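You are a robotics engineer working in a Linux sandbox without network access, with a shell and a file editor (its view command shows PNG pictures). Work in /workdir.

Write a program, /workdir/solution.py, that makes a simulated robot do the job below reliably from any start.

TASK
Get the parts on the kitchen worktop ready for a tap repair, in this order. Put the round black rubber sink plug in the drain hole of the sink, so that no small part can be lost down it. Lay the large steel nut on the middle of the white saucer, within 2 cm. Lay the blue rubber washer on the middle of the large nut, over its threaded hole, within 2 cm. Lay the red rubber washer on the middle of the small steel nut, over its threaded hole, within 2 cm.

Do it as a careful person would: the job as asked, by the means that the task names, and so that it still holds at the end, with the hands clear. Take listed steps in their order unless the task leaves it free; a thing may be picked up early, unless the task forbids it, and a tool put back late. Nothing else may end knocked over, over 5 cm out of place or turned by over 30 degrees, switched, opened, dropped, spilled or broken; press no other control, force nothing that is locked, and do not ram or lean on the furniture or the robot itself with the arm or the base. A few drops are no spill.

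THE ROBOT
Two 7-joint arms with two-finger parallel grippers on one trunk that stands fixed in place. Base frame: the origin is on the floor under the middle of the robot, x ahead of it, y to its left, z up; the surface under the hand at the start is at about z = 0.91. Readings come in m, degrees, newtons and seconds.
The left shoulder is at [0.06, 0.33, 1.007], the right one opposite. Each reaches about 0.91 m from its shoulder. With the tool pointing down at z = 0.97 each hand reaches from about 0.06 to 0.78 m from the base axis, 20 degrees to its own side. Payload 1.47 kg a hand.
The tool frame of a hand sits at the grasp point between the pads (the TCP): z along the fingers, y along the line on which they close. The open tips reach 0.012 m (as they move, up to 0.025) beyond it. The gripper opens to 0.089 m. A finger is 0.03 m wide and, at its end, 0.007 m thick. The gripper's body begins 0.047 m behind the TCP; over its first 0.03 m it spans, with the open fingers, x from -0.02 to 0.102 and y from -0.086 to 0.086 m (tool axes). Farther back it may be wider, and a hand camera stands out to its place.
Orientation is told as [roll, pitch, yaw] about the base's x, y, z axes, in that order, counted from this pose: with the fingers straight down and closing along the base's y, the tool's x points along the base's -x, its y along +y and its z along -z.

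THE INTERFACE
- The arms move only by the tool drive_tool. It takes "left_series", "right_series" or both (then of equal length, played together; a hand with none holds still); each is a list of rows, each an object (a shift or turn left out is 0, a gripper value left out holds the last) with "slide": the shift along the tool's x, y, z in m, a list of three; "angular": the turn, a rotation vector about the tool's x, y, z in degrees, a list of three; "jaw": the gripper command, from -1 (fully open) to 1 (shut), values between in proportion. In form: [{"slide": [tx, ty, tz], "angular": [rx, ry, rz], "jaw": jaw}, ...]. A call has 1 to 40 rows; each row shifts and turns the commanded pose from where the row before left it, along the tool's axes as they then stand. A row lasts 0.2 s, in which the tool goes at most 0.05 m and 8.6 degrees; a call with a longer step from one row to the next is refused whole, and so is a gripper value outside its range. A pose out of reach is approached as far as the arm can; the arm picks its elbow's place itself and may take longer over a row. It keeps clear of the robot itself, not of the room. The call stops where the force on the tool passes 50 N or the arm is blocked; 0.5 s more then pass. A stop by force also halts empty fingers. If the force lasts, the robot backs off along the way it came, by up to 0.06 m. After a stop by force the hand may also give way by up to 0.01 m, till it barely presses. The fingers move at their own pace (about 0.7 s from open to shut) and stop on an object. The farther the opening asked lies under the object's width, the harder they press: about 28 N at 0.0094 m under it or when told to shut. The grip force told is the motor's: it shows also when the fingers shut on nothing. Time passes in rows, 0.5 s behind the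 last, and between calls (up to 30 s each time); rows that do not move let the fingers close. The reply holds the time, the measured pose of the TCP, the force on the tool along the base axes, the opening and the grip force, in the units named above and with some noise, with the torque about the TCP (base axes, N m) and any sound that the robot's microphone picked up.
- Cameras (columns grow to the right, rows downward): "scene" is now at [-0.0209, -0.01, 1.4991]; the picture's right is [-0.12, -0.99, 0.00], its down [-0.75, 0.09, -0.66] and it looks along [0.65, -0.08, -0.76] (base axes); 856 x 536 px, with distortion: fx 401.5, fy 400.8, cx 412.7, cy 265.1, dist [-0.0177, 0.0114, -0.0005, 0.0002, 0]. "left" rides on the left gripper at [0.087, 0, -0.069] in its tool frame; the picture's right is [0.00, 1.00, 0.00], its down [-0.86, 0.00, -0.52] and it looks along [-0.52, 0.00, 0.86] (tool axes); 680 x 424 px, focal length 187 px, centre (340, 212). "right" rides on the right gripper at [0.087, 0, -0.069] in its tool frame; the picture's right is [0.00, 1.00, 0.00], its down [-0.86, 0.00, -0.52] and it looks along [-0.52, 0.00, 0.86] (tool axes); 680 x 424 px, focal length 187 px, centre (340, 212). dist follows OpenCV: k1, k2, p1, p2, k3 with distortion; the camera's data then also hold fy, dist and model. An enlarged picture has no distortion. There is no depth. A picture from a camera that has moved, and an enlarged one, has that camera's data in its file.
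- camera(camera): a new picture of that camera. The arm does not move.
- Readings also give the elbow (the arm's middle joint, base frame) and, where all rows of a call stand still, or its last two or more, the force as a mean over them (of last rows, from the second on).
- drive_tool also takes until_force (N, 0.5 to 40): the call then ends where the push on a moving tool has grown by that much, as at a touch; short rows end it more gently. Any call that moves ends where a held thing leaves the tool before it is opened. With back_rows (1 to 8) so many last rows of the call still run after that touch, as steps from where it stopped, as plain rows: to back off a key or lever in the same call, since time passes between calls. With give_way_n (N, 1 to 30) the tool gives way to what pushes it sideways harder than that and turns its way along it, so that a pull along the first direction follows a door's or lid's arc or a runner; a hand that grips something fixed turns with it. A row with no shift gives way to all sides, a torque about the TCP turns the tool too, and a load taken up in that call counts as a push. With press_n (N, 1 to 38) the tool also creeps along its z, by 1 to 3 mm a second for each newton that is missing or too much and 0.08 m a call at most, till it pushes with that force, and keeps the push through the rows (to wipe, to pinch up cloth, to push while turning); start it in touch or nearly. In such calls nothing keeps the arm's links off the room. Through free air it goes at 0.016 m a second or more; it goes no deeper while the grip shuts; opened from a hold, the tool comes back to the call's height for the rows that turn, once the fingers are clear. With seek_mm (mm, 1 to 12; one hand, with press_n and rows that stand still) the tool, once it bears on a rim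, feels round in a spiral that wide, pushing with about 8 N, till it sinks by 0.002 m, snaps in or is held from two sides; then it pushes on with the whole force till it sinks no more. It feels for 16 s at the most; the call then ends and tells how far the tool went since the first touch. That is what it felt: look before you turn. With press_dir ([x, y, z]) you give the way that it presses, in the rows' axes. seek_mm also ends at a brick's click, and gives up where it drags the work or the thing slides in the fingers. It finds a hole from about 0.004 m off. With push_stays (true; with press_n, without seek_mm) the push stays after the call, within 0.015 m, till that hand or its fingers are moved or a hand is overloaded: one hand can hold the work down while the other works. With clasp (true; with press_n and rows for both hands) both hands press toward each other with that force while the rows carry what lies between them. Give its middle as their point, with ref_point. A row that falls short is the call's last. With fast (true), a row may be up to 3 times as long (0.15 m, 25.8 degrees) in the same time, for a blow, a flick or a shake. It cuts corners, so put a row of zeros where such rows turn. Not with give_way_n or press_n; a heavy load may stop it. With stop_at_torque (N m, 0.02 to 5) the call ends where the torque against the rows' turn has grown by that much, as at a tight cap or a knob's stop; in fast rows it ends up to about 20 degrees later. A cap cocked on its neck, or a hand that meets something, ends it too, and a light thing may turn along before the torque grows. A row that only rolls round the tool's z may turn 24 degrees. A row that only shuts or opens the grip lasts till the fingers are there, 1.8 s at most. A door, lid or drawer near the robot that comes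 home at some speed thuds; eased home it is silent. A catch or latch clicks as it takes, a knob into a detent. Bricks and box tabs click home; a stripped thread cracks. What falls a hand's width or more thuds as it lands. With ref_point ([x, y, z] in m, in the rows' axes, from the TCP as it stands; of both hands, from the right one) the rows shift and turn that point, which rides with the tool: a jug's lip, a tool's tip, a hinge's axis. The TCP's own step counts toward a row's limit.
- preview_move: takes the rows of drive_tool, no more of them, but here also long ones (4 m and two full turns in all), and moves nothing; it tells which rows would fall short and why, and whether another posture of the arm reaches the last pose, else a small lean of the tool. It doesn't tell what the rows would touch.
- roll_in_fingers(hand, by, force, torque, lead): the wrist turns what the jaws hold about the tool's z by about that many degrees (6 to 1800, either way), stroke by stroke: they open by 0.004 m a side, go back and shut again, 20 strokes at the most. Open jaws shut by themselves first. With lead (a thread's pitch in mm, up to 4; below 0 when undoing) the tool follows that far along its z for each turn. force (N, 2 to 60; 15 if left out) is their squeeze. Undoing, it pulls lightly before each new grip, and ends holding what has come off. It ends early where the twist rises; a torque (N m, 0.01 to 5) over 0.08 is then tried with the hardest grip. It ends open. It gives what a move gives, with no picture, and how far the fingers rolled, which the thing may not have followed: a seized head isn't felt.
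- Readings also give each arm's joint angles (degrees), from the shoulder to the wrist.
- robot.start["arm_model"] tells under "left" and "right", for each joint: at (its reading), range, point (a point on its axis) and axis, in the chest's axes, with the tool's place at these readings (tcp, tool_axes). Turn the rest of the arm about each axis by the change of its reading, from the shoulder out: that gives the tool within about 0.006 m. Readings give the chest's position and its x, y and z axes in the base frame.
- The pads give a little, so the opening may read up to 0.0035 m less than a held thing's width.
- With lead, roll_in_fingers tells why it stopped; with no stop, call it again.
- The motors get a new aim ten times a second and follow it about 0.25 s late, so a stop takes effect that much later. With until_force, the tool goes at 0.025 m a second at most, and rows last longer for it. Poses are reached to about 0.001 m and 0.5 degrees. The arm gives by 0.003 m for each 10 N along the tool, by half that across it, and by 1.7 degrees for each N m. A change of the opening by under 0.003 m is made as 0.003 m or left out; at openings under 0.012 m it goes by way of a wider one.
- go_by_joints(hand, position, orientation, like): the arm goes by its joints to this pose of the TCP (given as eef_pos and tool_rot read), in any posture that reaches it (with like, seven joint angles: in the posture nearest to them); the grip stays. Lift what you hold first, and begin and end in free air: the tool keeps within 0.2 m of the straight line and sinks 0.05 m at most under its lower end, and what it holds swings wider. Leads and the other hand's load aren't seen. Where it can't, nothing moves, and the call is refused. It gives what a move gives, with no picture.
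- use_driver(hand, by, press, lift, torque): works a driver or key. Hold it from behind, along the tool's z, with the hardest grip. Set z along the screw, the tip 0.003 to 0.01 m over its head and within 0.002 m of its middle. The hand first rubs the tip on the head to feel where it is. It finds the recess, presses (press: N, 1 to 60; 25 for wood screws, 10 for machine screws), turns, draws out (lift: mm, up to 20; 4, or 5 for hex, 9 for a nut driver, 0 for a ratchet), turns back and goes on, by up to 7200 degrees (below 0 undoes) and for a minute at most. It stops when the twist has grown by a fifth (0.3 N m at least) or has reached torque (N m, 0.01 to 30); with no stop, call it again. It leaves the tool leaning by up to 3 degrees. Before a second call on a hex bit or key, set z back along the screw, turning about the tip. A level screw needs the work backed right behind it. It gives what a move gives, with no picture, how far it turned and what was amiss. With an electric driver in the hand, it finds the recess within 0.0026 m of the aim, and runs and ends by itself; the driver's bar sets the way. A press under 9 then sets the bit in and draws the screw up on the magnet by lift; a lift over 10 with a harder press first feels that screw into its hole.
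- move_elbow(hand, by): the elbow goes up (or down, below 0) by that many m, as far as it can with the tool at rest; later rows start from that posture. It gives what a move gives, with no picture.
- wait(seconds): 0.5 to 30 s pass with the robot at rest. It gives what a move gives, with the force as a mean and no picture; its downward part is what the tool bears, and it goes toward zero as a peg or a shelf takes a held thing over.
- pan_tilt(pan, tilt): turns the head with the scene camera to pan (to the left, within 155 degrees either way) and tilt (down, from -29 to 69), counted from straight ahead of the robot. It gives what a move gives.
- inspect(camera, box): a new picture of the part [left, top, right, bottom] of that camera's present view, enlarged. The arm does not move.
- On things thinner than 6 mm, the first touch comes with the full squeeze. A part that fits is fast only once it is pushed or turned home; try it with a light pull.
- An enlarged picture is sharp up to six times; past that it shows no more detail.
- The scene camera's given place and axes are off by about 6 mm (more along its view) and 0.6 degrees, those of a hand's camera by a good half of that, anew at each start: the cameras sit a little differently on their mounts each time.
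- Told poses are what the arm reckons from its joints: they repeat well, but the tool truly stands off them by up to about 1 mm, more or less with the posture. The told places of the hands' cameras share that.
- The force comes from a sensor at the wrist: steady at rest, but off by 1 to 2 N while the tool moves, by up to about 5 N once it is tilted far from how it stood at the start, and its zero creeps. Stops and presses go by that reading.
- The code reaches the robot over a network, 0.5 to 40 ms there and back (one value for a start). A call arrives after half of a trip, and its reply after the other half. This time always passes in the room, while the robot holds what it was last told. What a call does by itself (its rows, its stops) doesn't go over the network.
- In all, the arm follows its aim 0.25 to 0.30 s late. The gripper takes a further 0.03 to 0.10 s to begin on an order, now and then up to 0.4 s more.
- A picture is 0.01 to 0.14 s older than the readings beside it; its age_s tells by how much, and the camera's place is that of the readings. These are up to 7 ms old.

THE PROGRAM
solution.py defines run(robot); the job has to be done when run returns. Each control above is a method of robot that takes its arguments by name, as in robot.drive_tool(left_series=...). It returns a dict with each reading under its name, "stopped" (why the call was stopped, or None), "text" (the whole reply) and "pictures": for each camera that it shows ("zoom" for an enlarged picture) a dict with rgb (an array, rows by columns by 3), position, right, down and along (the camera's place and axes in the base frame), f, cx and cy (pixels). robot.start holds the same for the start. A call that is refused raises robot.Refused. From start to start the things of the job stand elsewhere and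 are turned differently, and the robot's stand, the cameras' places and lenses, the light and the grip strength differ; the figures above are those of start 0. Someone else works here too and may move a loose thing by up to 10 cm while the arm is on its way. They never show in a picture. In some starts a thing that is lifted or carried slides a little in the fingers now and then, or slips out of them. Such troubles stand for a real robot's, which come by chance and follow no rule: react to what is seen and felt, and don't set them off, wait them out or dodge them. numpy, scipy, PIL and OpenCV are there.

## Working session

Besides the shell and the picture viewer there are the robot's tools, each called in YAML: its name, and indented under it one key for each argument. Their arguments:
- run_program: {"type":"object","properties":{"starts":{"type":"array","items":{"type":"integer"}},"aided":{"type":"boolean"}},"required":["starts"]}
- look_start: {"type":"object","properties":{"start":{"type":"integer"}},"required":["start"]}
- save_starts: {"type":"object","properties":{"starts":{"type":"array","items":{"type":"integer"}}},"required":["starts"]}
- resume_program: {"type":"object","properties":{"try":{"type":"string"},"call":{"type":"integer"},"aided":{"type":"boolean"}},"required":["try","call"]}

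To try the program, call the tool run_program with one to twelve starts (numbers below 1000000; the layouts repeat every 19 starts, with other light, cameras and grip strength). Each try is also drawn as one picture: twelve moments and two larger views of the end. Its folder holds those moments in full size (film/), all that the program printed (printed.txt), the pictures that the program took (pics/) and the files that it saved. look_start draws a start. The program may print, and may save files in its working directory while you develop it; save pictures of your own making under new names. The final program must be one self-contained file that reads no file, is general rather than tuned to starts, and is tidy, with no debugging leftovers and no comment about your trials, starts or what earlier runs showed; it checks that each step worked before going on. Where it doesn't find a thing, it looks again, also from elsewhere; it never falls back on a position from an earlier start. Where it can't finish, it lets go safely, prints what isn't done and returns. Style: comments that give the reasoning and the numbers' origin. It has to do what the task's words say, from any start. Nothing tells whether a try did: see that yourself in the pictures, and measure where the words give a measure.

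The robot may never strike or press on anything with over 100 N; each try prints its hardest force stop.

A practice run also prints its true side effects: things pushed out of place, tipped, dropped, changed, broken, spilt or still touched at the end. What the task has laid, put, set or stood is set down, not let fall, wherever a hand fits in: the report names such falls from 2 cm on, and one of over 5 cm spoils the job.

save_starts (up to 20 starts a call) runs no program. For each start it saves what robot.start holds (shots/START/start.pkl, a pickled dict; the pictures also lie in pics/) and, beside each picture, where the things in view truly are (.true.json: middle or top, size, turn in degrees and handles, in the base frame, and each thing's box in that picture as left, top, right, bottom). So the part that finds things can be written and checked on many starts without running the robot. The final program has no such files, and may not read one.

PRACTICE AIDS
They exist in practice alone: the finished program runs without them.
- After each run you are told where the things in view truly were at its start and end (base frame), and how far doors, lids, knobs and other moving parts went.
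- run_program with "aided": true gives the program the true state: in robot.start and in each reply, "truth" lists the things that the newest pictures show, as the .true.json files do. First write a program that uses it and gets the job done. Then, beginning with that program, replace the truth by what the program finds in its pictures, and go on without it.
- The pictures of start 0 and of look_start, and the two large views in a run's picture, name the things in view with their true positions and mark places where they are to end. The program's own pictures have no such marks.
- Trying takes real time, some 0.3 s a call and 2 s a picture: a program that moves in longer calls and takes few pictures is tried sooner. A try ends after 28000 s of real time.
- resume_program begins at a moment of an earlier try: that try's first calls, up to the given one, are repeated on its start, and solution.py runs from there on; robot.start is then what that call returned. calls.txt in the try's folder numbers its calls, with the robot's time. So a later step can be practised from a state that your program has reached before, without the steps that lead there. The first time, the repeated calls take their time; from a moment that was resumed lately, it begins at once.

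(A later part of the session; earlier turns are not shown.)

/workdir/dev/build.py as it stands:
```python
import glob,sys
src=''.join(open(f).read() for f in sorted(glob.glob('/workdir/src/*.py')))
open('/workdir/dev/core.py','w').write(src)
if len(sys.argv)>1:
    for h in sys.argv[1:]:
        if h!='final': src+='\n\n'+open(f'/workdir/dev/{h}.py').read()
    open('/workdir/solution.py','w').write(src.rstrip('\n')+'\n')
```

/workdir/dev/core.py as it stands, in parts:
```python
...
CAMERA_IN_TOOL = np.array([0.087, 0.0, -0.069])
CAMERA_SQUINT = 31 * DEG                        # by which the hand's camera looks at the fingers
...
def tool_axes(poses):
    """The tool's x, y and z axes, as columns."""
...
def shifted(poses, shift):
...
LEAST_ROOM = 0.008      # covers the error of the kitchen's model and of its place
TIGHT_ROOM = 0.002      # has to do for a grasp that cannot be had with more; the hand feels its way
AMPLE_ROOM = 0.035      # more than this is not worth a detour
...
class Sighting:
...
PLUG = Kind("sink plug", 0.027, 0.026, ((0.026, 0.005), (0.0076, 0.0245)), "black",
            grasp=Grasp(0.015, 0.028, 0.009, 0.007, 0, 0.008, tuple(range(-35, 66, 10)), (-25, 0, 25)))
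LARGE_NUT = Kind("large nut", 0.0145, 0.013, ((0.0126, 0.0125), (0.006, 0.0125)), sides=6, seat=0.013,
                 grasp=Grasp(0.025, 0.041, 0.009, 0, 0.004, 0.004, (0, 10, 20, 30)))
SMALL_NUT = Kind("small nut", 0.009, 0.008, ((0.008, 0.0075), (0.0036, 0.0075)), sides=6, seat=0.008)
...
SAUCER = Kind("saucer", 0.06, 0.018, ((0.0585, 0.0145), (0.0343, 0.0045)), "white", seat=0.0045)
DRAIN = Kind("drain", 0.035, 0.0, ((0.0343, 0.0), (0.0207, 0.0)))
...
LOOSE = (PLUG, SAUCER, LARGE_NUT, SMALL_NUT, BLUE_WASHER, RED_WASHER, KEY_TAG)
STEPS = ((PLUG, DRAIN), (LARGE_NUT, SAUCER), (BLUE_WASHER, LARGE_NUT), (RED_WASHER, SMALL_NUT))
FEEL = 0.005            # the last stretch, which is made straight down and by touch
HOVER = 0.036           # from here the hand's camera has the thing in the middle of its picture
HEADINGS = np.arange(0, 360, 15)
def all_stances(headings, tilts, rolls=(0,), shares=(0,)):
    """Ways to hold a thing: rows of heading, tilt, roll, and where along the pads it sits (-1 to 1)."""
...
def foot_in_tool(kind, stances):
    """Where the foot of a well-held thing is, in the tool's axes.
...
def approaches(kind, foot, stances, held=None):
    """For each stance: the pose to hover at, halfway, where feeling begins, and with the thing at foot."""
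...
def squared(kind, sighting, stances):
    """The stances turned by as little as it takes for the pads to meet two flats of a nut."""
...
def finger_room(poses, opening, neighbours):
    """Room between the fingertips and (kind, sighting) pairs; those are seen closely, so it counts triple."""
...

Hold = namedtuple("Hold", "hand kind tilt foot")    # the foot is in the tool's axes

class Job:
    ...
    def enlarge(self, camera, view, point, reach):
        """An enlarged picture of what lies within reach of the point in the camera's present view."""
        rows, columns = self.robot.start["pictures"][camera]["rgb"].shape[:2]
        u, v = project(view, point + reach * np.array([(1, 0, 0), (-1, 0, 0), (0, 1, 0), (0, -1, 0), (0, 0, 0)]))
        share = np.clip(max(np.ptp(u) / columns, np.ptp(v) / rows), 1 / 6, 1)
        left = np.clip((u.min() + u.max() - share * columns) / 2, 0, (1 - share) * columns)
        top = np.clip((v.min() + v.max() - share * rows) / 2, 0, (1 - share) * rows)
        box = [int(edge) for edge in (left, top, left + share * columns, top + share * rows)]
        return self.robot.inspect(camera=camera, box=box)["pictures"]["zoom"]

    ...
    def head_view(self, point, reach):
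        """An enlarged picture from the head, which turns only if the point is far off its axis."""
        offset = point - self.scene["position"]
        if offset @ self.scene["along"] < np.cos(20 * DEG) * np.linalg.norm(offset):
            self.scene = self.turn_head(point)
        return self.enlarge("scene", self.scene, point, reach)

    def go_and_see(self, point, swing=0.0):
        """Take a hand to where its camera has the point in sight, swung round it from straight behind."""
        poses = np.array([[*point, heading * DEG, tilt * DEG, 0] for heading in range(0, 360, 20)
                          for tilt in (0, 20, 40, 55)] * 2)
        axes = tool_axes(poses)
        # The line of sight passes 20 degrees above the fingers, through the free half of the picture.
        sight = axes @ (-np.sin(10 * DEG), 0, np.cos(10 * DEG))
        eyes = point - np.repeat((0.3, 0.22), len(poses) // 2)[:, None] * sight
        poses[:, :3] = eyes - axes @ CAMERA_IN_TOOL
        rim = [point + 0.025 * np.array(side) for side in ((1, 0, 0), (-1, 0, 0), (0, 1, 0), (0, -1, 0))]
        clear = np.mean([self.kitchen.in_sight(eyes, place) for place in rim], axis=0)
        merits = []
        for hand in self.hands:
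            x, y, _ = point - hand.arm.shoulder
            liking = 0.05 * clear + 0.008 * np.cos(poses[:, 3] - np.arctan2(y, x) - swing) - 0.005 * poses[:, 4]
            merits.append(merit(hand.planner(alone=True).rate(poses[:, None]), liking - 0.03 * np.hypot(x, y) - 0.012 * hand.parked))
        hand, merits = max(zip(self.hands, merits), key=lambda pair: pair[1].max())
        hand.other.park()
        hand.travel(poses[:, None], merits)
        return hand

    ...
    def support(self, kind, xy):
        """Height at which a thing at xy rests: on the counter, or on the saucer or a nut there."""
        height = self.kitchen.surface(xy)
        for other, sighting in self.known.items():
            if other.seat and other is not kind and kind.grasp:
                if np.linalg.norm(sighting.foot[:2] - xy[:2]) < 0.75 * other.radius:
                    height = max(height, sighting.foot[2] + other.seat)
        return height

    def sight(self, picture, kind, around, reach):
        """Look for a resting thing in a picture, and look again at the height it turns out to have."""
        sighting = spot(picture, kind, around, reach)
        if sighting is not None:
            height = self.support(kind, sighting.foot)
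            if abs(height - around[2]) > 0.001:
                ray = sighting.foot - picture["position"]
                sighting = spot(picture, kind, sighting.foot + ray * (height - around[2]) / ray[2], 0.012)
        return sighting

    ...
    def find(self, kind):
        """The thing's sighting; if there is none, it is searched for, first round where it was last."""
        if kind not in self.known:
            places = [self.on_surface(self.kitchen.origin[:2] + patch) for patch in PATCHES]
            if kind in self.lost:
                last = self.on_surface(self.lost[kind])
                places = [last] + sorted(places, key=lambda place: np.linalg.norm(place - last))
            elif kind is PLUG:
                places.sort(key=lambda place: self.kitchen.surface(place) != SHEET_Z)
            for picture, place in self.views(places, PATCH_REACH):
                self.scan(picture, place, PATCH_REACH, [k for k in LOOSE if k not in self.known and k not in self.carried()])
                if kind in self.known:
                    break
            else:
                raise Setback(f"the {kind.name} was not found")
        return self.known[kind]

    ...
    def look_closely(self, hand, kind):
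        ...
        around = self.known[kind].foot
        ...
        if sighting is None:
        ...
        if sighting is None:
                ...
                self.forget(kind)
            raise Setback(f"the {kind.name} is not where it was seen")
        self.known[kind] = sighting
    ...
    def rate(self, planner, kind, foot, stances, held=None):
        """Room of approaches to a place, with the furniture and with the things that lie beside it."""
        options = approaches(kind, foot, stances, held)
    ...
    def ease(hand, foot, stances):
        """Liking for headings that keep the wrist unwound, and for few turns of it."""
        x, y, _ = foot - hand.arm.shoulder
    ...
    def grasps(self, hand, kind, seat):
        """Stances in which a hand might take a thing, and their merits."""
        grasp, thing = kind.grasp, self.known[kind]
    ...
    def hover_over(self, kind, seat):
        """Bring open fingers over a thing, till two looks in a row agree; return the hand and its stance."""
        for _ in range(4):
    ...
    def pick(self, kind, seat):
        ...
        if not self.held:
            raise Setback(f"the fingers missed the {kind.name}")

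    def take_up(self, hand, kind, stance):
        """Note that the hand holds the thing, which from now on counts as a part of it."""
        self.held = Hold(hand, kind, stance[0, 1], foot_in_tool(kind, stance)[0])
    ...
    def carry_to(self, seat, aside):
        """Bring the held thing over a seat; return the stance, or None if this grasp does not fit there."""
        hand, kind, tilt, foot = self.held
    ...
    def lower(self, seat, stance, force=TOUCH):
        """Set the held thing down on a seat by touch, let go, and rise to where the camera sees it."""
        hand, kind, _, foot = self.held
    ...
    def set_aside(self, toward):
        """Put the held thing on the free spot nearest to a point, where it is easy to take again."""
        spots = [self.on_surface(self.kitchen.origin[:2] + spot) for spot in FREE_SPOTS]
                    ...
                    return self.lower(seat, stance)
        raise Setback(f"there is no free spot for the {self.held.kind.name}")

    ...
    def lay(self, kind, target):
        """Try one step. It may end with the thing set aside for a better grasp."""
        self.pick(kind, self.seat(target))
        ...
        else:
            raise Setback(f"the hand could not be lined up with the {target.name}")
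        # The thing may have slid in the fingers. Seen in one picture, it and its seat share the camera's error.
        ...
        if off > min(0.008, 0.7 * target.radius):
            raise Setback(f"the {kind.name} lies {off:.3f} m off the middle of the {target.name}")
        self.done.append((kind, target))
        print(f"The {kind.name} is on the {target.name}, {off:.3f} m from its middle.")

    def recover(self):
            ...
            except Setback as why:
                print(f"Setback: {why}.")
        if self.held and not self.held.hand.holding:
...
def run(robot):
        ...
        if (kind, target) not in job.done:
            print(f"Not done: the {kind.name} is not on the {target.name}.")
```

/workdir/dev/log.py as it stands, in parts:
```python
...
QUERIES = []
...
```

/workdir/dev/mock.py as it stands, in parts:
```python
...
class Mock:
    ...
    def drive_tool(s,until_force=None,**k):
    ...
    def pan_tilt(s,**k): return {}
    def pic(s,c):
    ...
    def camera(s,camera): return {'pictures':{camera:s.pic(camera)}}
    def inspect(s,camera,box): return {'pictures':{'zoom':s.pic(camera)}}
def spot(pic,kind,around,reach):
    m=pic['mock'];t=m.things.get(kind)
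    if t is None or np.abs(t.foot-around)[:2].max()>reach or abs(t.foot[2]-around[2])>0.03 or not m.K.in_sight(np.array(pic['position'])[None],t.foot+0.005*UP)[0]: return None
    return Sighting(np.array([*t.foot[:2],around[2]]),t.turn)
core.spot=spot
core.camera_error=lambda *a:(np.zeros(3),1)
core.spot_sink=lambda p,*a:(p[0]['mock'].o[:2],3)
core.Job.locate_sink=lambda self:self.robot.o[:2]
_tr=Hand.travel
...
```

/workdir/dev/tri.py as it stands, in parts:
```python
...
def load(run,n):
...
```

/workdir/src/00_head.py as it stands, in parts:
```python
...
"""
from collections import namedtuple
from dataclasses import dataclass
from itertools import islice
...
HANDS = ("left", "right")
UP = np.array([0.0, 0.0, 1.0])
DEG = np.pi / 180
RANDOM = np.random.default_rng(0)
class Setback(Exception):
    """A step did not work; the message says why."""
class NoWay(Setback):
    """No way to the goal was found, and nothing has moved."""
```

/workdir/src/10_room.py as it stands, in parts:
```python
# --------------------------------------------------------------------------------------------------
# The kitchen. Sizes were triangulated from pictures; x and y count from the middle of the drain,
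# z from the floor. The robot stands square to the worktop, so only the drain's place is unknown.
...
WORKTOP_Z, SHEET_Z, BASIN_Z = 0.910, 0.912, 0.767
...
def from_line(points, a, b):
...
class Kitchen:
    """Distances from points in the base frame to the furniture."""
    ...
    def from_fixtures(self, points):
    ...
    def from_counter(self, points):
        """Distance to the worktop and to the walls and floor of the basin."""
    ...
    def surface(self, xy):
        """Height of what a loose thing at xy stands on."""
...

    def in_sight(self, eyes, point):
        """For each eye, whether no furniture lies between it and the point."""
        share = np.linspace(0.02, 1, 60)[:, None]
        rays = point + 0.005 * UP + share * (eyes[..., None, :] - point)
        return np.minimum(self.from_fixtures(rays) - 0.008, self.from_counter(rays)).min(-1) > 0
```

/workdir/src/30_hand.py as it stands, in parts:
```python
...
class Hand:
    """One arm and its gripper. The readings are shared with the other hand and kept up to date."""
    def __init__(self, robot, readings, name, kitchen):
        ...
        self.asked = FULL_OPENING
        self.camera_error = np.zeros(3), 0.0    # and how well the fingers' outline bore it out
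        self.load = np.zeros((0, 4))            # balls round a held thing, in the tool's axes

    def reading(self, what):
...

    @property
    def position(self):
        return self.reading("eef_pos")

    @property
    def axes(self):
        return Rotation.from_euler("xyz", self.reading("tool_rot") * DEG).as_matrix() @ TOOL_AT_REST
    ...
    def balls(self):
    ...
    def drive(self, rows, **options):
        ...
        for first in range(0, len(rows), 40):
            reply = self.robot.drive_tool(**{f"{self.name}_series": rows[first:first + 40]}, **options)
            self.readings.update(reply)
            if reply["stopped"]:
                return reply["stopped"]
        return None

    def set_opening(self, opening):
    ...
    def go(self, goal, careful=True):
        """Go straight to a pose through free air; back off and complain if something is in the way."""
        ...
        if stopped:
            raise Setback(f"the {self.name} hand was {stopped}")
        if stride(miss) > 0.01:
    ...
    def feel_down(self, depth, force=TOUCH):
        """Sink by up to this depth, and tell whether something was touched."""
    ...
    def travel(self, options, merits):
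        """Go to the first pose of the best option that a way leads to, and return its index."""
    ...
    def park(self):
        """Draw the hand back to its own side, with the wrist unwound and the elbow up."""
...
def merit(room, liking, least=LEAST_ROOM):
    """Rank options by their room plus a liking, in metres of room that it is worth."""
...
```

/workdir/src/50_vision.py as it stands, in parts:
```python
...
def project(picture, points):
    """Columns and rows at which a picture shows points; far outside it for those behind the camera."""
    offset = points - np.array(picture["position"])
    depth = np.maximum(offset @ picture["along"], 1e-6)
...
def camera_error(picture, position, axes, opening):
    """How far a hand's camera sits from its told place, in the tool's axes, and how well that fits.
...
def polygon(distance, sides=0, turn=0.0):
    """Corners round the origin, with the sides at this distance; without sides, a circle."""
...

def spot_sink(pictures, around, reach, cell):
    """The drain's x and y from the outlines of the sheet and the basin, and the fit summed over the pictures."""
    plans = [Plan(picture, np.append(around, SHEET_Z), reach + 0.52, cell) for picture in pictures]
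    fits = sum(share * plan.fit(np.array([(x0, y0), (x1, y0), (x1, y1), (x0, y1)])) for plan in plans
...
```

```bash
cd /workdir && cp src/60_job.py dev/60_job_old.txt && cat > src/60_job.py <<'E'
# --------------------------------------------------------------------------------------------------
# The job
# --------------------------------------------------------------------------------------------------

SINK_RANGE = np.array([0.55, 0.3]), 0.9         # middle and reach of where a sink could be worked at
PATCHES = (                                     # of the counter, from the drain; the likeliest first
    (-0.13, -0.65), (-0.13, -0.92), (0.07, -0.37), (0.2, -0.25), (0.14, -0.68),
    (0.2, -0.44), (-0.15, -0.35), (0.0, 0.0), (-0.13, -1.15),
)
PATCH_REACH = 0.17
FREE_SPOTS = [(x, y) for x in (-0.14, -0.06) for y in (-0.26, -0.34, -0.42, -0.58, -0.66, -0.74, -0.82)]
ATTEMPTS = 8                                    # for one step
PLUG_PUSH = 12                                  # N, with which the plug is pressed on to the drain
WELL_LAID = 0.008                               # off the middle; the task allows 0.02

Hold = namedtuple("Hold", "hand kind tilt foot")    # the foot is in the tool's axes


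class Job:
    def __init__(self, robot):
        self.robot = robot
        self.readings = dict(robot.start)
        self.scene = robot.start["pictures"]["scene"]       # the head's present view
        self.kitchen = None
        self.hands = []
        self.known = {}         # kind: its latest sighting
        self.lost = {}          # kind: where it was last
        self.mistaken = []      # (kind, foot) that a close look did not bear out
        self.done = []          # the steps
        self.held = None        # a Hold while something is in the fingers

    # Taking pictures ------------------------------------------------------------------------------

    def enlarge(self, camera, view, point, reach):
        """An enlarged picture of what lies within reach of the point in the camera's present view."""
        rows, columns = view["rgb"].shape[:2]
        u, v = project(view, point + reach * np.array([(1, 0, 0), (-1, 0, 0), (0, 1, 0), (0, -1, 0)]))
        share = np.clip(max(np.ptp(u) / columns, np.ptp(v) / rows), 1 / 6, 1)
        left = np.clip((u.min() + u.max() - share * columns) / 2, 0, (1 - share) * columns)
        top = np.clip((v.min() + v.max() - share * rows) / 2, 0, (1 - share) * rows)
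        box = [int(edge) for edge in (left, top, left + share * columns, top + share * rows)]
        return self.robot.inspect(camera=camera, box=box)["pictures"]["zoom"]

    def hand_view(self, hand, point, reach):
        x, y, z = hand.axes.T
        cos, sin = np.cos(CAMERA_SQUINT), np.sin(CAMERA_SQUINT)
        view = {**self.robot.start["pictures"][hand.name], "position": hand.eye,
                "right": y, "down": -cos * x - sin * z, "along": cos * z - sin * x}
        picture = self.enlarge(hand.name, view, point, reach)
        return {**picture, "position": picture["position"] + hand.axes @ hand.camera_error}

    def calibrate(self, hand):
        """Place a hand's camera by its empty fingers, unless they have been seen against a bright ground."""
        if hand.camera_fit < 0.6:
            picture = self.hand_view(hand, hand.position + 0.015 * hand.axes[:, 2], 0.035)
            error, fit = camera_error(picture, hand.position, hand.axes, hand.opening)
            if fit > hand.camera_fit:
                hand.camera_error, hand.camera_fit = hand.camera_error + error, fit

    def turn_head(self, point):
        x, y, z = point - self.robot.start["pictures"]["scene"]["position"]
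        self.robot.pan_tilt(pan=float(np.arctan2(y, x) / DEG),
                            tilt=float(min(np.arctan2(-z, np.hypot(x, y)) / DEG, 69)))
        self.scene = self.robot.camera(camera="scene")["pictures"]["scene"]
        return self.scene

    def head_view(self, point, reach):
        """An enlarged picture from the head, which turns only if the point is far off its axis."""
        offset = point - self.scene["position"]
        if offset @ self.scene["along"] < np.cos(20 * DEG) * np.linalg.norm(offset):
            self.turn_head(point)
        return self.enlarge("scene", self.scene, point, reach)

    def go_and_see(self, point, swing=0):
        """Take a hand to where its camera has the point in sight, swung round it from straight behind."""
        poses = np.array([[*point, heading * DEG, tilt * DEG, 0] for heading in range(0, 360, 20)
                          for tilt in (0, 20, 40, 55)] * 2)
        axes = tool_axes(poses)
        # The line of sight passes 20 degrees above the fingers, through the free half of the picture.
        sight = axes @ (-np.sin(10 * DEG), 0, np.cos(10 * DEG))
        eyes = point - np.repeat((0.3, 0.22), len(poses) // 2)[:, None] * sight
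        poses[:, :3] = eyes - axes @ CAMERA_IN_TOOL
        merits = []
        for hand in self.hands:
            x, y, _ = point - hand.arm.shoulder
            liking = (0.05 * self.kitchen.share_in_sight(eyes, point) - 0.005 * poses[:, 4]
                      + 0.008 * np.cos(poses[:, 3] - np.arctan2(y, x) - swing * DEG)
                      - 0.03 * np.hypot(x, y) - 0.012 * hand.parked)
            merits.append(merit(hand.planner(alone=True).rate(poses[:, None]), liking))
        hand, merits = max(zip(self.hands, merits), key=lambda pair: pair[1].max())
        hand.other.park()
        hand.travel(poses[:, None], merits)
        return hand

    def views(self, places, reach):
        """Pictures of these places: first those that need no arm to move, then from several sides."""
        for place in places:
            for hand in self.hands:
                if not hand.parked and np.linalg.norm(hand.position - place) < 0.2:
                    yield self.hand_view(hand, place, reach), place
            yield self.head_view(place, reach), place
        for swing in (0, 70, -70):
            for place in places:
                with suppress(Setback):
                    yield self.hand_view(self.go_and_see(place, swing), place, reach), place
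            self.mistaken.clear()

    # Keeping track of the things ------------------------------------------------------------------

    def on_surface(self, xy):
        return np.array([*xy[:2], self.kitchen.surface(xy)])

    def support(self, kind, xy):
        """Height at which a thing at xy rests: on the counter, or on the saucer or a nut there."""
        heights = [sighting.foot[2] + other.seat for other, sighting in self.known.items()
                   if kind.grasp and other.seat and other is not kind
                   and np.linalg.norm(sighting.foot[:2] - xy[:2]) < 0.75 * other.radius]
        return max([self.kitchen.surface(xy), *heights])

    def sight(self, picture, kind, around, reach):
        """Look for a resting thing in a picture, and look again at the height it turns out to have."""
        sighting = spot(picture, kind, around, reach)
        if sighting is not None:
            height = self.support(kind, sighting.foot)
            if abs(height - around[2]) > 0.001:
                ray = sighting.foot - picture["position"]
                sighting = spot(picture, kind, sighting.foot + ray * (height - around[2]) / ray[2], 0.012)
        return sighting

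    def scan(self, picture, around, reach, kinds):
        """Note those of these things that a picture shows, but no part of the robot that looks like one."""
        body = np.vstack([hand.balls() for hand in self.hands])
        eye = np.array(picture["position"])
        for kind in kinds:
            sighting = self.sight(picture, kind, around, reach)
            if sighting is None or any(other is kind and np.linalg.norm(foot - sighting.foot) < 0.02
                                       for other, foot in self.mistaken):
                continue
            start = eye + 0.04 * (sighting.foot - eye) / np.linalg.norm(sighting.foot - eye)
            if (from_line(body[:, :3], start, sighting.foot) > body[:, 3]).all():
                self.known[kind] = sighting

    def lying_about(self):
        """The loose things that are neither held nor laid where they belong."""
        laid = [kind for kind, _ in self.done]
        return [kind for kind in LOOSE if kind not in laid and not (self.held and self.held.kind is kind)]

    def find(self, kind):
        """The thing's sighting; if there is none, it is searched for, first round where it was last."""
        if kind not in self.known:
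            places = [self.on_surface(self.kitchen.origin[:2] + patch) for patch in PATCHES]
            if kind in self.lost:
                last = self.on_surface(self.lost[kind])
                places = [last] + sorted(places, key=lambda place: np.linalg.norm(place - last))
            elif kind is PLUG:
                places.sort(key=lambda place: place[2] != SHEET_Z)
            for picture, place in self.views(places, PATCH_REACH):
                self.scan(picture, place, PATCH_REACH, [k for k in self.lying_about() if k not in self.known])
                if kind in self.known:
                    break
            else:
                raise NotFound(f"the {kind.name} was not found")
        return self.known[kind]

    def forget(self, kind, place):
        """Note that a thing is somewhere round this place, which undoes the step that laid it."""
        self.known.pop(kind, None)
        self.lost[kind] = place
        self.done = [step for step in self.done if step[0] is not kind]

    def look_closely(self, hand, kind):
        """Renew the sightings of a thing under the hand and of its neighbours."""
        around = self.known[kind].foot
        picture = self.hand_view(hand, around, max(0.05, kind.radius + 0.02))
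        sighting = (self.sight(picture, kind, around, 0.03)
                    or self.sight(self.hand_view(hand, around, 0.2), kind, around, 0.13))
        if sighting is None:
            if kind is not DRAIN:
                self.mistaken.append((kind, around))
                self.forget(kind, around)
            raise Setback(f"the {kind.name} is not where it was seen")
        self.known[kind] = sighting
        self.scan(picture, self.on_surface(around), 0.06, [k for k in self.lying_about() if k is not kind])

    def look_at_held(self):
        """See where the thing is in the fingers, as it may have slid; its size tells its distance."""
        hand, kind, _, foot = self.held
        around = hand.position + hand.axes @ foot
        picture = self.hand_view(hand, around, kind.radius + 0.015)
        sighting = spot(picture, kind, around, 0.018, leeway=0.11)
        if sighting is not None:
            seen = picture["position"] + (sighting.foot - picture["position"]) / sighting.size
            self.held = self.held._replace(foot=(seen - hand.position) @ hand.axes)

    # Picking up -----------------------------------------------------------------------------------

    def rate(self, planner, kind, foot, stances, held=None):
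        """Room of approaches to a place, with the furniture and with the things that lie beside it."""
        options = approaches(kind, foot, stances, held)
        neighbours = [(other, sighting) for other, sighting in self.known.items() if other is not kind
                      and sighting.foot[2] + other.height > foot[2] - 0.002
                      and np.linalg.norm(sighting.foot[:2] - foot[:2]) > 0.75 * other.radius]
        beside = finger_room(options[:, -1], kind.grasp.opening, neighbours)
        # Brushing past a loose thing is bad, but no reason to give up.
        return np.minimum(planner.rate(options), np.maximum(beside, LEAST_ROOM + 0.001 * np.exp(beside)))

    @staticmethod
    def ease(hand, foot, stances):
        """Liking for headings that keep the wrist unwound, and for few turns of it."""
        x, y, _ = foot - hand.arm.shoulder
        return 0.002 * np.cos(stances[:, 0] - np.arctan2(y, x)) + 0.001 * np.cos(stances[:, 0] - hand.pose[3])

    def grasps(self, hand, kind, seat):
        """Stances in which a hand might take a thing, and their merits."""
        grasp, thing = kind.grasp, self.known[kind]
        planner = hand.planner(grasp.opening, alone=True)
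        at_seat = self.rate(planner, kind, seat, all_stances(HEADINGS, grasp.tilts))
        at_seat = at_seat.reshape(len(grasp.tilts), -1).max(1)

        def judge(stances):
            room = self.rate(planner, kind, thing.foot, stances)
            later = np.interp(stances[:, 1] / DEG, grasp.tilts, at_seat)
            # A grasp that does not fit at the seat costs a stop on the way and a second grasp.
            cost = np.where(later >= 1.5 * LEAST_ROOM, 0.4 * (AMPLE_ROOM - later), 0.012)
            cost += np.abs(stances[:, 1:]) @ (0.004 if kind is PLUG else 0.08, 0.02, 0.003)
            hover = approaches(kind, thing.foot, stances)[:, 0]
            eyes = hover[:, :3] + tool_axes(hover) @ CAMERA_IN_TOOL
            cost += 0.03 * (1 - self.kitchen.share_in_sight(eyes, thing.foot)) + 0.004 * hand.parked
            # The less room there is, the more it alone counts.
            return room, (self.ease(hand, thing.foot, stances) - cost) * np.maximum(room / AMPLE_ROOM, 0.2)

        stances = squared(kind, thing, all_stances(HEADINGS, grasp.tilts, grasp.rolls))
        stances = np.unique(stances.round(6), axis=0)
        room, liking = judge(stances)
        # In a tight place the room is in a narrow range, which is sought round the best stances so far.
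        limits = [(grasp.tilts[end] * DEG, grasp.rolls[end] * DEG, share) for end, share in ((0, -0.6), (-1, 0.6))]
        for spread in (1, 0.6, 0.3) if kind is PLUG and room.max() > -0.03 else ():
            best = stances[np.argsort(room + liking)[-10:]].repeat(20, axis=0)
            more = RANDOM.normal(best, spread * np.array([0.15, 0.1, 0.1, 0.5]))
            more[:, 1:] = np.clip(more[:, 1:], *limits)
            stances = np.vstack([stances, more])
            room, liking = np.hstack([(room, liking), judge(more)])
        return stances, merit(room, liking, TIGHT_ROOM)

    def hover_over(self, kind, seat):
        """Bring open fingers over a thing, till two looks in a row agree; return the hand and its stance."""
        for _ in range(4):
            foot = self.find(kind).foot
            hand, stances, merits = max(((hand, *self.grasps(hand, kind, seat)) for hand in self.hands),
                                        key=lambda choice: choice[2].max())
            hand.other.park()
            hand.set_opening(kind.grasp.opening)
            try:
                best = hand.travel(approaches(kind, foot, stances), merits)
            except NoWay:
                # Seen from afar, it may be 0.02 off, and so seem to lie in a tighter place than it does.
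                hand.park()
                self.look_closely(self.go_and_see(foot), kind)
                continue
            stance = stances[[best]]
            least = min(LEAST_ROOM, self.rate(hand.planner(), kind, foot, stance)[0] - 0.001)
            self.calibrate(hand)
            for look in range(3):
                before = self.known[kind].foot
                self.look_closely(hand, kind)
                thing = self.known[kind]
                stance, shift = squared(kind, thing, stance), np.linalg.norm(thing.foot - before)
                if shift > 0.025 or self.rate(hand.planner(), kind, thing.foot, stance)[0] < least:
                    break
                if look and shift < 0.003:
                    return hand, stance
                hand.go(approaches(kind, thing.foot, stance)[0, 0])
        raise Setback(f"no hand could be lined up with the {kind.name}")

    def pick(self, kind, seat):
        grasp = kind.grasp
        hand, stance = self.hover_over(kind, seat)
        foot = self.known[kind].foot
        hover, _, near, grip = approaches(kind, foot, stance)[0]
        # Beside a washer that lies on a nut there is nothing for the fingertips to touch.
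        perched = not kind.sides and foot[2] > self.kitchen.surface(foot) + SMALL_NUT.seat - 0.001
        hand.go(near)
        touched = hand.feel_down(FEEL + grasp.gap + (0.002 if perched else grasp.ledge + 0.005))
        if (touched or perched) and abs(hand.position[2] + grasp.gap - grip[2]) < 0.0045:
            if grasp.gap:
                hand.go(shifted(hand.aim, grasp.gap * UP))
            hand.set_opening(grasp.width - grasp.squeeze)
            if hand.holding and abs(hand.opening - grasp.width) < 0.005:
                self.take_up(hand, kind, stance)
            else:
                hand.set_opening(grasp.opening)
        hand.go(near)
        hand.go(hover)
        if not self.held:
            raise Setback(f"the fingers missed the {kind.name}")

    def take_up(self, hand, kind, stance):
        """Note that the hand holds the thing, which from now on counts as a part of it."""
        self.held = Hold(hand, kind, stance[0, 1], foot_in_tool(kind, stance)[0])
        self.forget(kind, self.known[kind].foot)
        ring = np.insert(polygon(kind.radius - 0.009, 8), 2, 0.01, axis=1)
        centres = self.held.foot + ring @ tool_axes(np.array([0, 0, 0, 0, self.held.tilt, 0]))
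        hand.load = np.insert(centres, 3, 0.008, axis=1)

    # Laying down ----------------------------------------------------------------------------------

    def carry_to(self, seat, aside):
        """Bring the held thing over a seat; return the stance, or None if this grasp does not fit there."""
        hand, kind, tilt, foot = self.held
        stances = all_stances(np.arange(0, 360, 6), [tilt / DEG])
        options = approaches(kind, seat, stances, foot)
        # Hovering a little short of the seat lets the camera see it past the held thing.
        options[:, 0, :2] -= aside * np.column_stack([np.cos(stances[:, 0]), np.sin(stances[:, 0])])
        planner = hand.planner(kind.grasp.opening, alone=True)
        room = np.minimum(self.rate(planner, kind, seat, stances, foot), planner.rate(options[:, :1]))
        try:
            return stances[[hand.travel(options, merit(room, self.ease(hand, seat, stances)))]]
        except NoWay:
            return None

    def line_up(self, target):
        """Hover by the target, till two looks in a row agree; return the stance as carry_to does."""
        aim = None
        for _ in range(6):
            seat = self.seat(target)
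            arriving = aim is None or np.linalg.norm(seat - aim) > 0.012
            if arriving:
                aim, stance = seat, self.carry_to(seat, 0.022)
                if stance is None:
                    return None
            self.look_closely(self.held.hand, target)
            if not arriving and np.linalg.norm(self.seat(target) - seat) < 0.002:
                return stance
        raise Setback(f"the hand could not be lined up with the {target.name}")

    def lower(self, seat, stance, push=0):
        """Set the held thing down on a seat by touch, let go, and rise to where the camera sees it."""
        self.look_at_held()
        hand, kind, _, foot = self.held
        hover, halfway, near, down = approaches(kind, seat, stance, foot)[0]
        hand.go(halfway)
        hand.go(near)
        touched = hand.feel_down(near[2] - down[2] + 0.005)
        if touched and hand.holding:
            if push:
                hand.feel_down(0.008, push)
            hand.set_opening(kind.grasp.opening)
            self.known[kind] = Sighting(seat, stance[0, 0] + 90 * DEG)
        if not hand.holding:
            self.let_go()
        hand.go(near)
        hand.go(hover)
        if kind not in self.known:
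            raise Setback(f"the {kind.name} did not come to rest where it was lowered")

    def let_go(self):
        hand, kind, _, _ = self.held
        self.held, hand.load = None, hand.load[:0]
        self.lost[kind] = hand.position

    def set_aside(self, toward):
        """Put the held thing on the free spot nearest to a point, where it is easy to take again."""
        spots = [self.on_surface(self.kitchen.origin[:2] + spot) for spot in FREE_SPOTS]
        for seat in sorted(spots, key=lambda spot: np.linalg.norm(spot - toward)):
            if all(np.linalg.norm(seat - s.foot) > k.radius + 0.05 for k, s in self.known.items()):
                stance = self.carry_to(seat, 0)
                if stance is not None:
                    return self.lower(seat, stance)
        raise Setback(f"there is no free spot for the {self.held.kind.name}")

    def seat(self, target):
        return self.find(target).foot + target.seat * UP

    def off_middle(self, kind, target):
        return np.linalg.norm(self.known[kind].foot[:2] - self.known[target].foot[:2])

    def lay(self, kind, target):
        """Try one step. It may end with the thing set aside for a better grasp."""
        if not self.held:
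            self.pick(kind, self.seat(target))
        hand, stance = self.held.hand, self.line_up(target)
        if stance is None:
            return self.set_aside(self.seat(target))
        if target is LARGE_NUT and SAUCER in self.known and self.off_middle(target, SAUCER) > 2 * WELL_LAID:
            self.forget(target, self.known[target].foot)
            raise Setback("the large nut has left the middle of the saucer")
        self.lower(self.seat(target), stance, PLUG_PUSH if kind is PLUG else 0)
        self.look_closely(hand, kind)
        off = self.off_middle(kind, target)
        if off > min(WELL_LAID, 0.7 * target.radius):
            raise Setback(f"the {kind.name} lies {off:.3f} m off the middle of the {target.name}")
        self.done.append((kind, target))
        print(f"The {kind.name} is on the {target.name}, {off:.3f} m from its middle.")

    # The course of the work -----------------------------------------------------------------------

    def locate_sink(self):
        """The drain's place to about 0.015, from the first pictures or else from a look round."""
        pictures = list(self.robot.start["pictures"].values())
        for y in (0.9, 0.3, -0.3, 0.6):
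            drain, fit = spot_sink(pictures, *SINK_RANGE)
            # A full view of the sink adds about 0.6; the worktop's long edges give up to 0.25 a picture.
            if fit > 0.3 * len(pictures):
                return drain
            pictures.append(self.turn_head(np.array([SINK_RANGE[0][0], y, SHEET_Z])))
        return spot_sink(pictures, *SINK_RANGE)[0]

    def survey(self):
        """Place the kitchen to about 0.002 by a close look at the drain, as the hands pass near the tap."""
        for hand in sorted(self.hands, key=lambda hand: hand.side * hand.position[1]):
            hand.park()
        guess = self.kitchen.origin + BASIN_Z * UP
        for swing in (0, -60, 60):
            hand = self.go_and_see(guess, swing)
            hand.set_opening(PLUG.grasp.opening)
            self.calibrate(hand)
            drain = spot(self.hand_view(hand, guess, 0.1), DRAIN, guess, 0.07)
            if drain is not None:
                self.known[DRAIN], self.kitchen.origin[:2] = drain, drain.foot[:2]
                return
        raise NotFound("the drain was not found")

    def put_down(self, keep_for=None):
        """After a setback: note that the held thing fell, or set it down unless its way is clear."""
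        if self.held and self.held.hand.holding and not (keep_for and keep_for[0] is self.held.kind
                                                         and keep_for[1] in self.known):
            with reported():
                self.set_aside(self.held.hand.position)
        if self.held and not self.held.hand.holding:
            self.let_go()

    def next_step(self):
        return next((step for step in STEPS if step not in self.done), None)

    def work(self):
        self.kitchen = Kitchen(self.locate_sink())
        self.hands = left, right = [Hand(self.robot, self.readings, name, self.kitchen) for name in HANDS]
        left.other, right.other = right, left
        attempts = Counter()
        while (step := self.next_step()) and attempts[step] < ATTEMPTS:
            attempts[step] += 1
            try:
                if DRAIN not in self.known:
                    self.survey()
                self.lay(*step)
            except Setback as why:
                print(f"Setback: {why}.")
                # A search goes over the whole counter, so one more of them is enough.
                attempts[step] += 3 * isinstance(why, NotFound)
                self.put_down(keep_for=self.next_step())

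    def finish(self):
        """Leave nothing in the fingers, take the hands clear, and tell what is left undone."""
        self.put_down()
        if self.held:
            hand = self.held.hand
            with reported():
                hand.feel_down(hand.position[2] - self.kitchen.surface(hand.position))
                hand.set_opening(self.held.kind.grasp.opening)
                hand.go(shifted(hand.aim, HOVER * UP))
        for hand in self.hands:
            with reported():
                hand.park()
        for kind, target in STEPS:
            if (kind, target) not in self.done:
                print(f"Not done: the {kind.name} is not on the {target.name}.")


def run(robot):
    job = Job(robot)
    job.work()
    job.finish()
E
python3 - <<'E'
def sub(f,*pairs):
    s=open(f).read()
    for a,b in pairs:
        assert a in s,(f,a); s=s.replace(a,b)
    open(f,'w').write(s)
sub('src/00_head.py',("from collections import namedtuple\n","from collections import Counter, namedtuple\nfrom contextlib import contextmanager, suppress\n"),
('''and nothing has moved."""
''','''and nothing has moved."""


class NotFound(Setback):
    """A search has come to nothing."""


@contextmanager
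def reported():
    """Print a setback and go on."""
    try:
        yield
    except Setback as why:
        print(f"Setback: {why}.")
'''))
sub('src/10_room.py',('''    def in_sight(self, eyes, point):
        """For each eye, whether no furniture lies between it and the point."""
        share = np.linspace(0.02, 1, 60)[:, None]
        rays = point + 0.005 * UP + share * (eyes[..., None, :] - point)
        return np.minimum(self.from_fixtures(rays) - 0.008, self.from_counter(rays)).min(-1) > 0
''','''    def share_in_sight(self, eyes, point):
        """For each eye, how much of a plug's breadth round the point no furniture hides."""
        rim = point + 0.02 * np.array([(1, 0, 0.4), (-1, 0, 0.4), (0, 1, 0.4), (0, -1, 0.4), (0, 0, 1)])
        rays = np.linspace(rim[:, None], eyes, 30)
        return (np.minimum(self.from_fixtures(rays), self.from_counter(rays)).min(0) > 0.002).mean(0)
'''))
sub('src/30_hand.py',("        self.camera_error = np.zeros(3), 0.0    # and how well the fingers' outline bore it out\n","        self.camera_error = np.zeros(3)\n        self.camera_fit = 0.2                   # how well the fingers bore that out; chance gives 0.1\n"),
('''    @property
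    def pose(self):''','''    @property
    def eye(self):
        return self.position + self.axes @ CAMERA_IN_TOOL

    @property
    def pose(self):'''),
('''            reply = self.robot.drive_tool(**{f"{self.name}_series": rows[first:first + 40]}, **options)
''','''            try:
                reply = self.robot.drive_tool(**{f"{self.name}_series": rows[first:first + 40]}, **options)
            except self.robot.Refused as why:
                return f"refused: {why}"
'''),
('''raise Setback(f"the {self.name} hand was {stopped}")''','''raise Setback(f"the {self.name} hand was stopped on its way")'''))
sub('src/50_vision.py',("def spot_sink(pictures, around, reach, cell):","def spot_sink(pictures, around, reach):"),("reach + 0.52, cell)","reach + 0.52, 0.006)"))
sub('dev/mock.py',("m.K.in_sight(np.array(pic['position'])[None],t.foot+0.005*UP)[0]","m.K.share_in_sight(np.array(pic['position'])[None],t.foot)[0]>.5"),("def spot(pic,kind,around,reach):","def spot(pic,kind,around,reach,leeway=0):"),("core.spot_sink=lambda p,*a:(p[0]['mock'].o[:2],3)\n",""),
("    return Sighting(np.array([*t.foot[:2],around[2]]),t.turn)","    return Sighting(np.array([*t.foot[:2],around[2]]),t.turn) if not leeway else Sighting(t.foot.copy())"))
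E
cat > dev/check.py <<'E'
# prints every sighting next to the truth (aided runs); the program itself does not use the truth
_NAMES={'sink plug':'sink plug','large nut':'m sixteen nut','small nut':'m ten nut','blue washer':'trap washer','red washer':'hose washer','saucer':'saucer','key tag':'key tag','drain':'sink outlet'}
_spot = spot
def spot(picture, kind, around, reach, leeway=0.04):
    s = _spot(picture, kind, around, reach, leeway)
    QUERIES.append((picture['call'], kind.name, np.array(around), reach, np.array(picture['position']), s and (s.foot, s.turn, s.size, s.fit)))
    return s
E
python3 dev/build.py && OMP_NUM_THREADS=1 timeout 550 python3 dev/mock.py 0 4 10 11 18
```

```text
== start 0 plug [ 0.039 -0.305  0.145]
The sink plug is on the drain, 0.000 m from its middle.
The large nut is on the saucer, 0.000 m from its middle.
The blue washer is on the large nut, 0.000 m from its middle.
The red washer is on the small nut, 0.000 m from its middle.
   calls 76 pics 35 robot t 110 cpu 6 min room 0.0291 (11, 'left', 1, array([ 0.027, -0.25 ,  1.056]))
== start 4 plug [ 0.182 -0.391  0.145]
The sink plug is on the drain, 0.000 m from its middle.
The large nut is on the saucer, 0.000 m from its middle.
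The blue washer is on the large nut, 0.000 m from its middle.
The red washer is on the small nut, 0.000 m from its middle.
   calls 79 pics 28 robot t 131 cpu 6 min room 0.029 (14, 'left', 2, array([ 0.185, -0.437,  0.981]))
== start 10 plug [ 0.131 -0.428  0.145]
The sink plug is on the drain, 0.000 m from its middle.
The large nut is on the saucer, 0.000 m from its middle.
The blue washer is on the large nut, 0.000 m from its middle.
The red washer is on the small nut, 0.000 m from its middle.
   calls 76 pics 33 robot t 117 cpu 5 min room 0.0314 (10, 'left', 2, array([-0.005, -0.366,  1.06 ]))
== start 11 plug [ 0.205 -0.341  0.145]
The sink plug is on the drain, 0.000 m from its middle.
The large nut is on the saucer, 0.000 m from its middle.
The blue washer is on the large nut, 0.000 m from its middle.
The red washer is on the small nut, 0.000 m from its middle.
   calls 97 pics 45 robot t 182 cpu 11 min room 0.011 (16, 'right', 1, array([ 0.163, -0.356,  1.043]))
== start 18 plug [ 0.186 -0.305  0.145]
The sink plug is on the drain, 0.000 m from its middle.
The large nut is on the saucer, 0.000 m from its middle.
The blue washer is on the large nut, 0.000 m from its middle.
The red washer is on the small nut, 0.000 m from its middle.
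   calls 92 pics 35 robot t 155 cpu 8 min room 0.0081 (11, 'left', 2, array([ 0.165, -0.341,  1.062]))
```

```bash
cd /workdir
python3 dev/build.py log check verb
```

```text
(no output)
```

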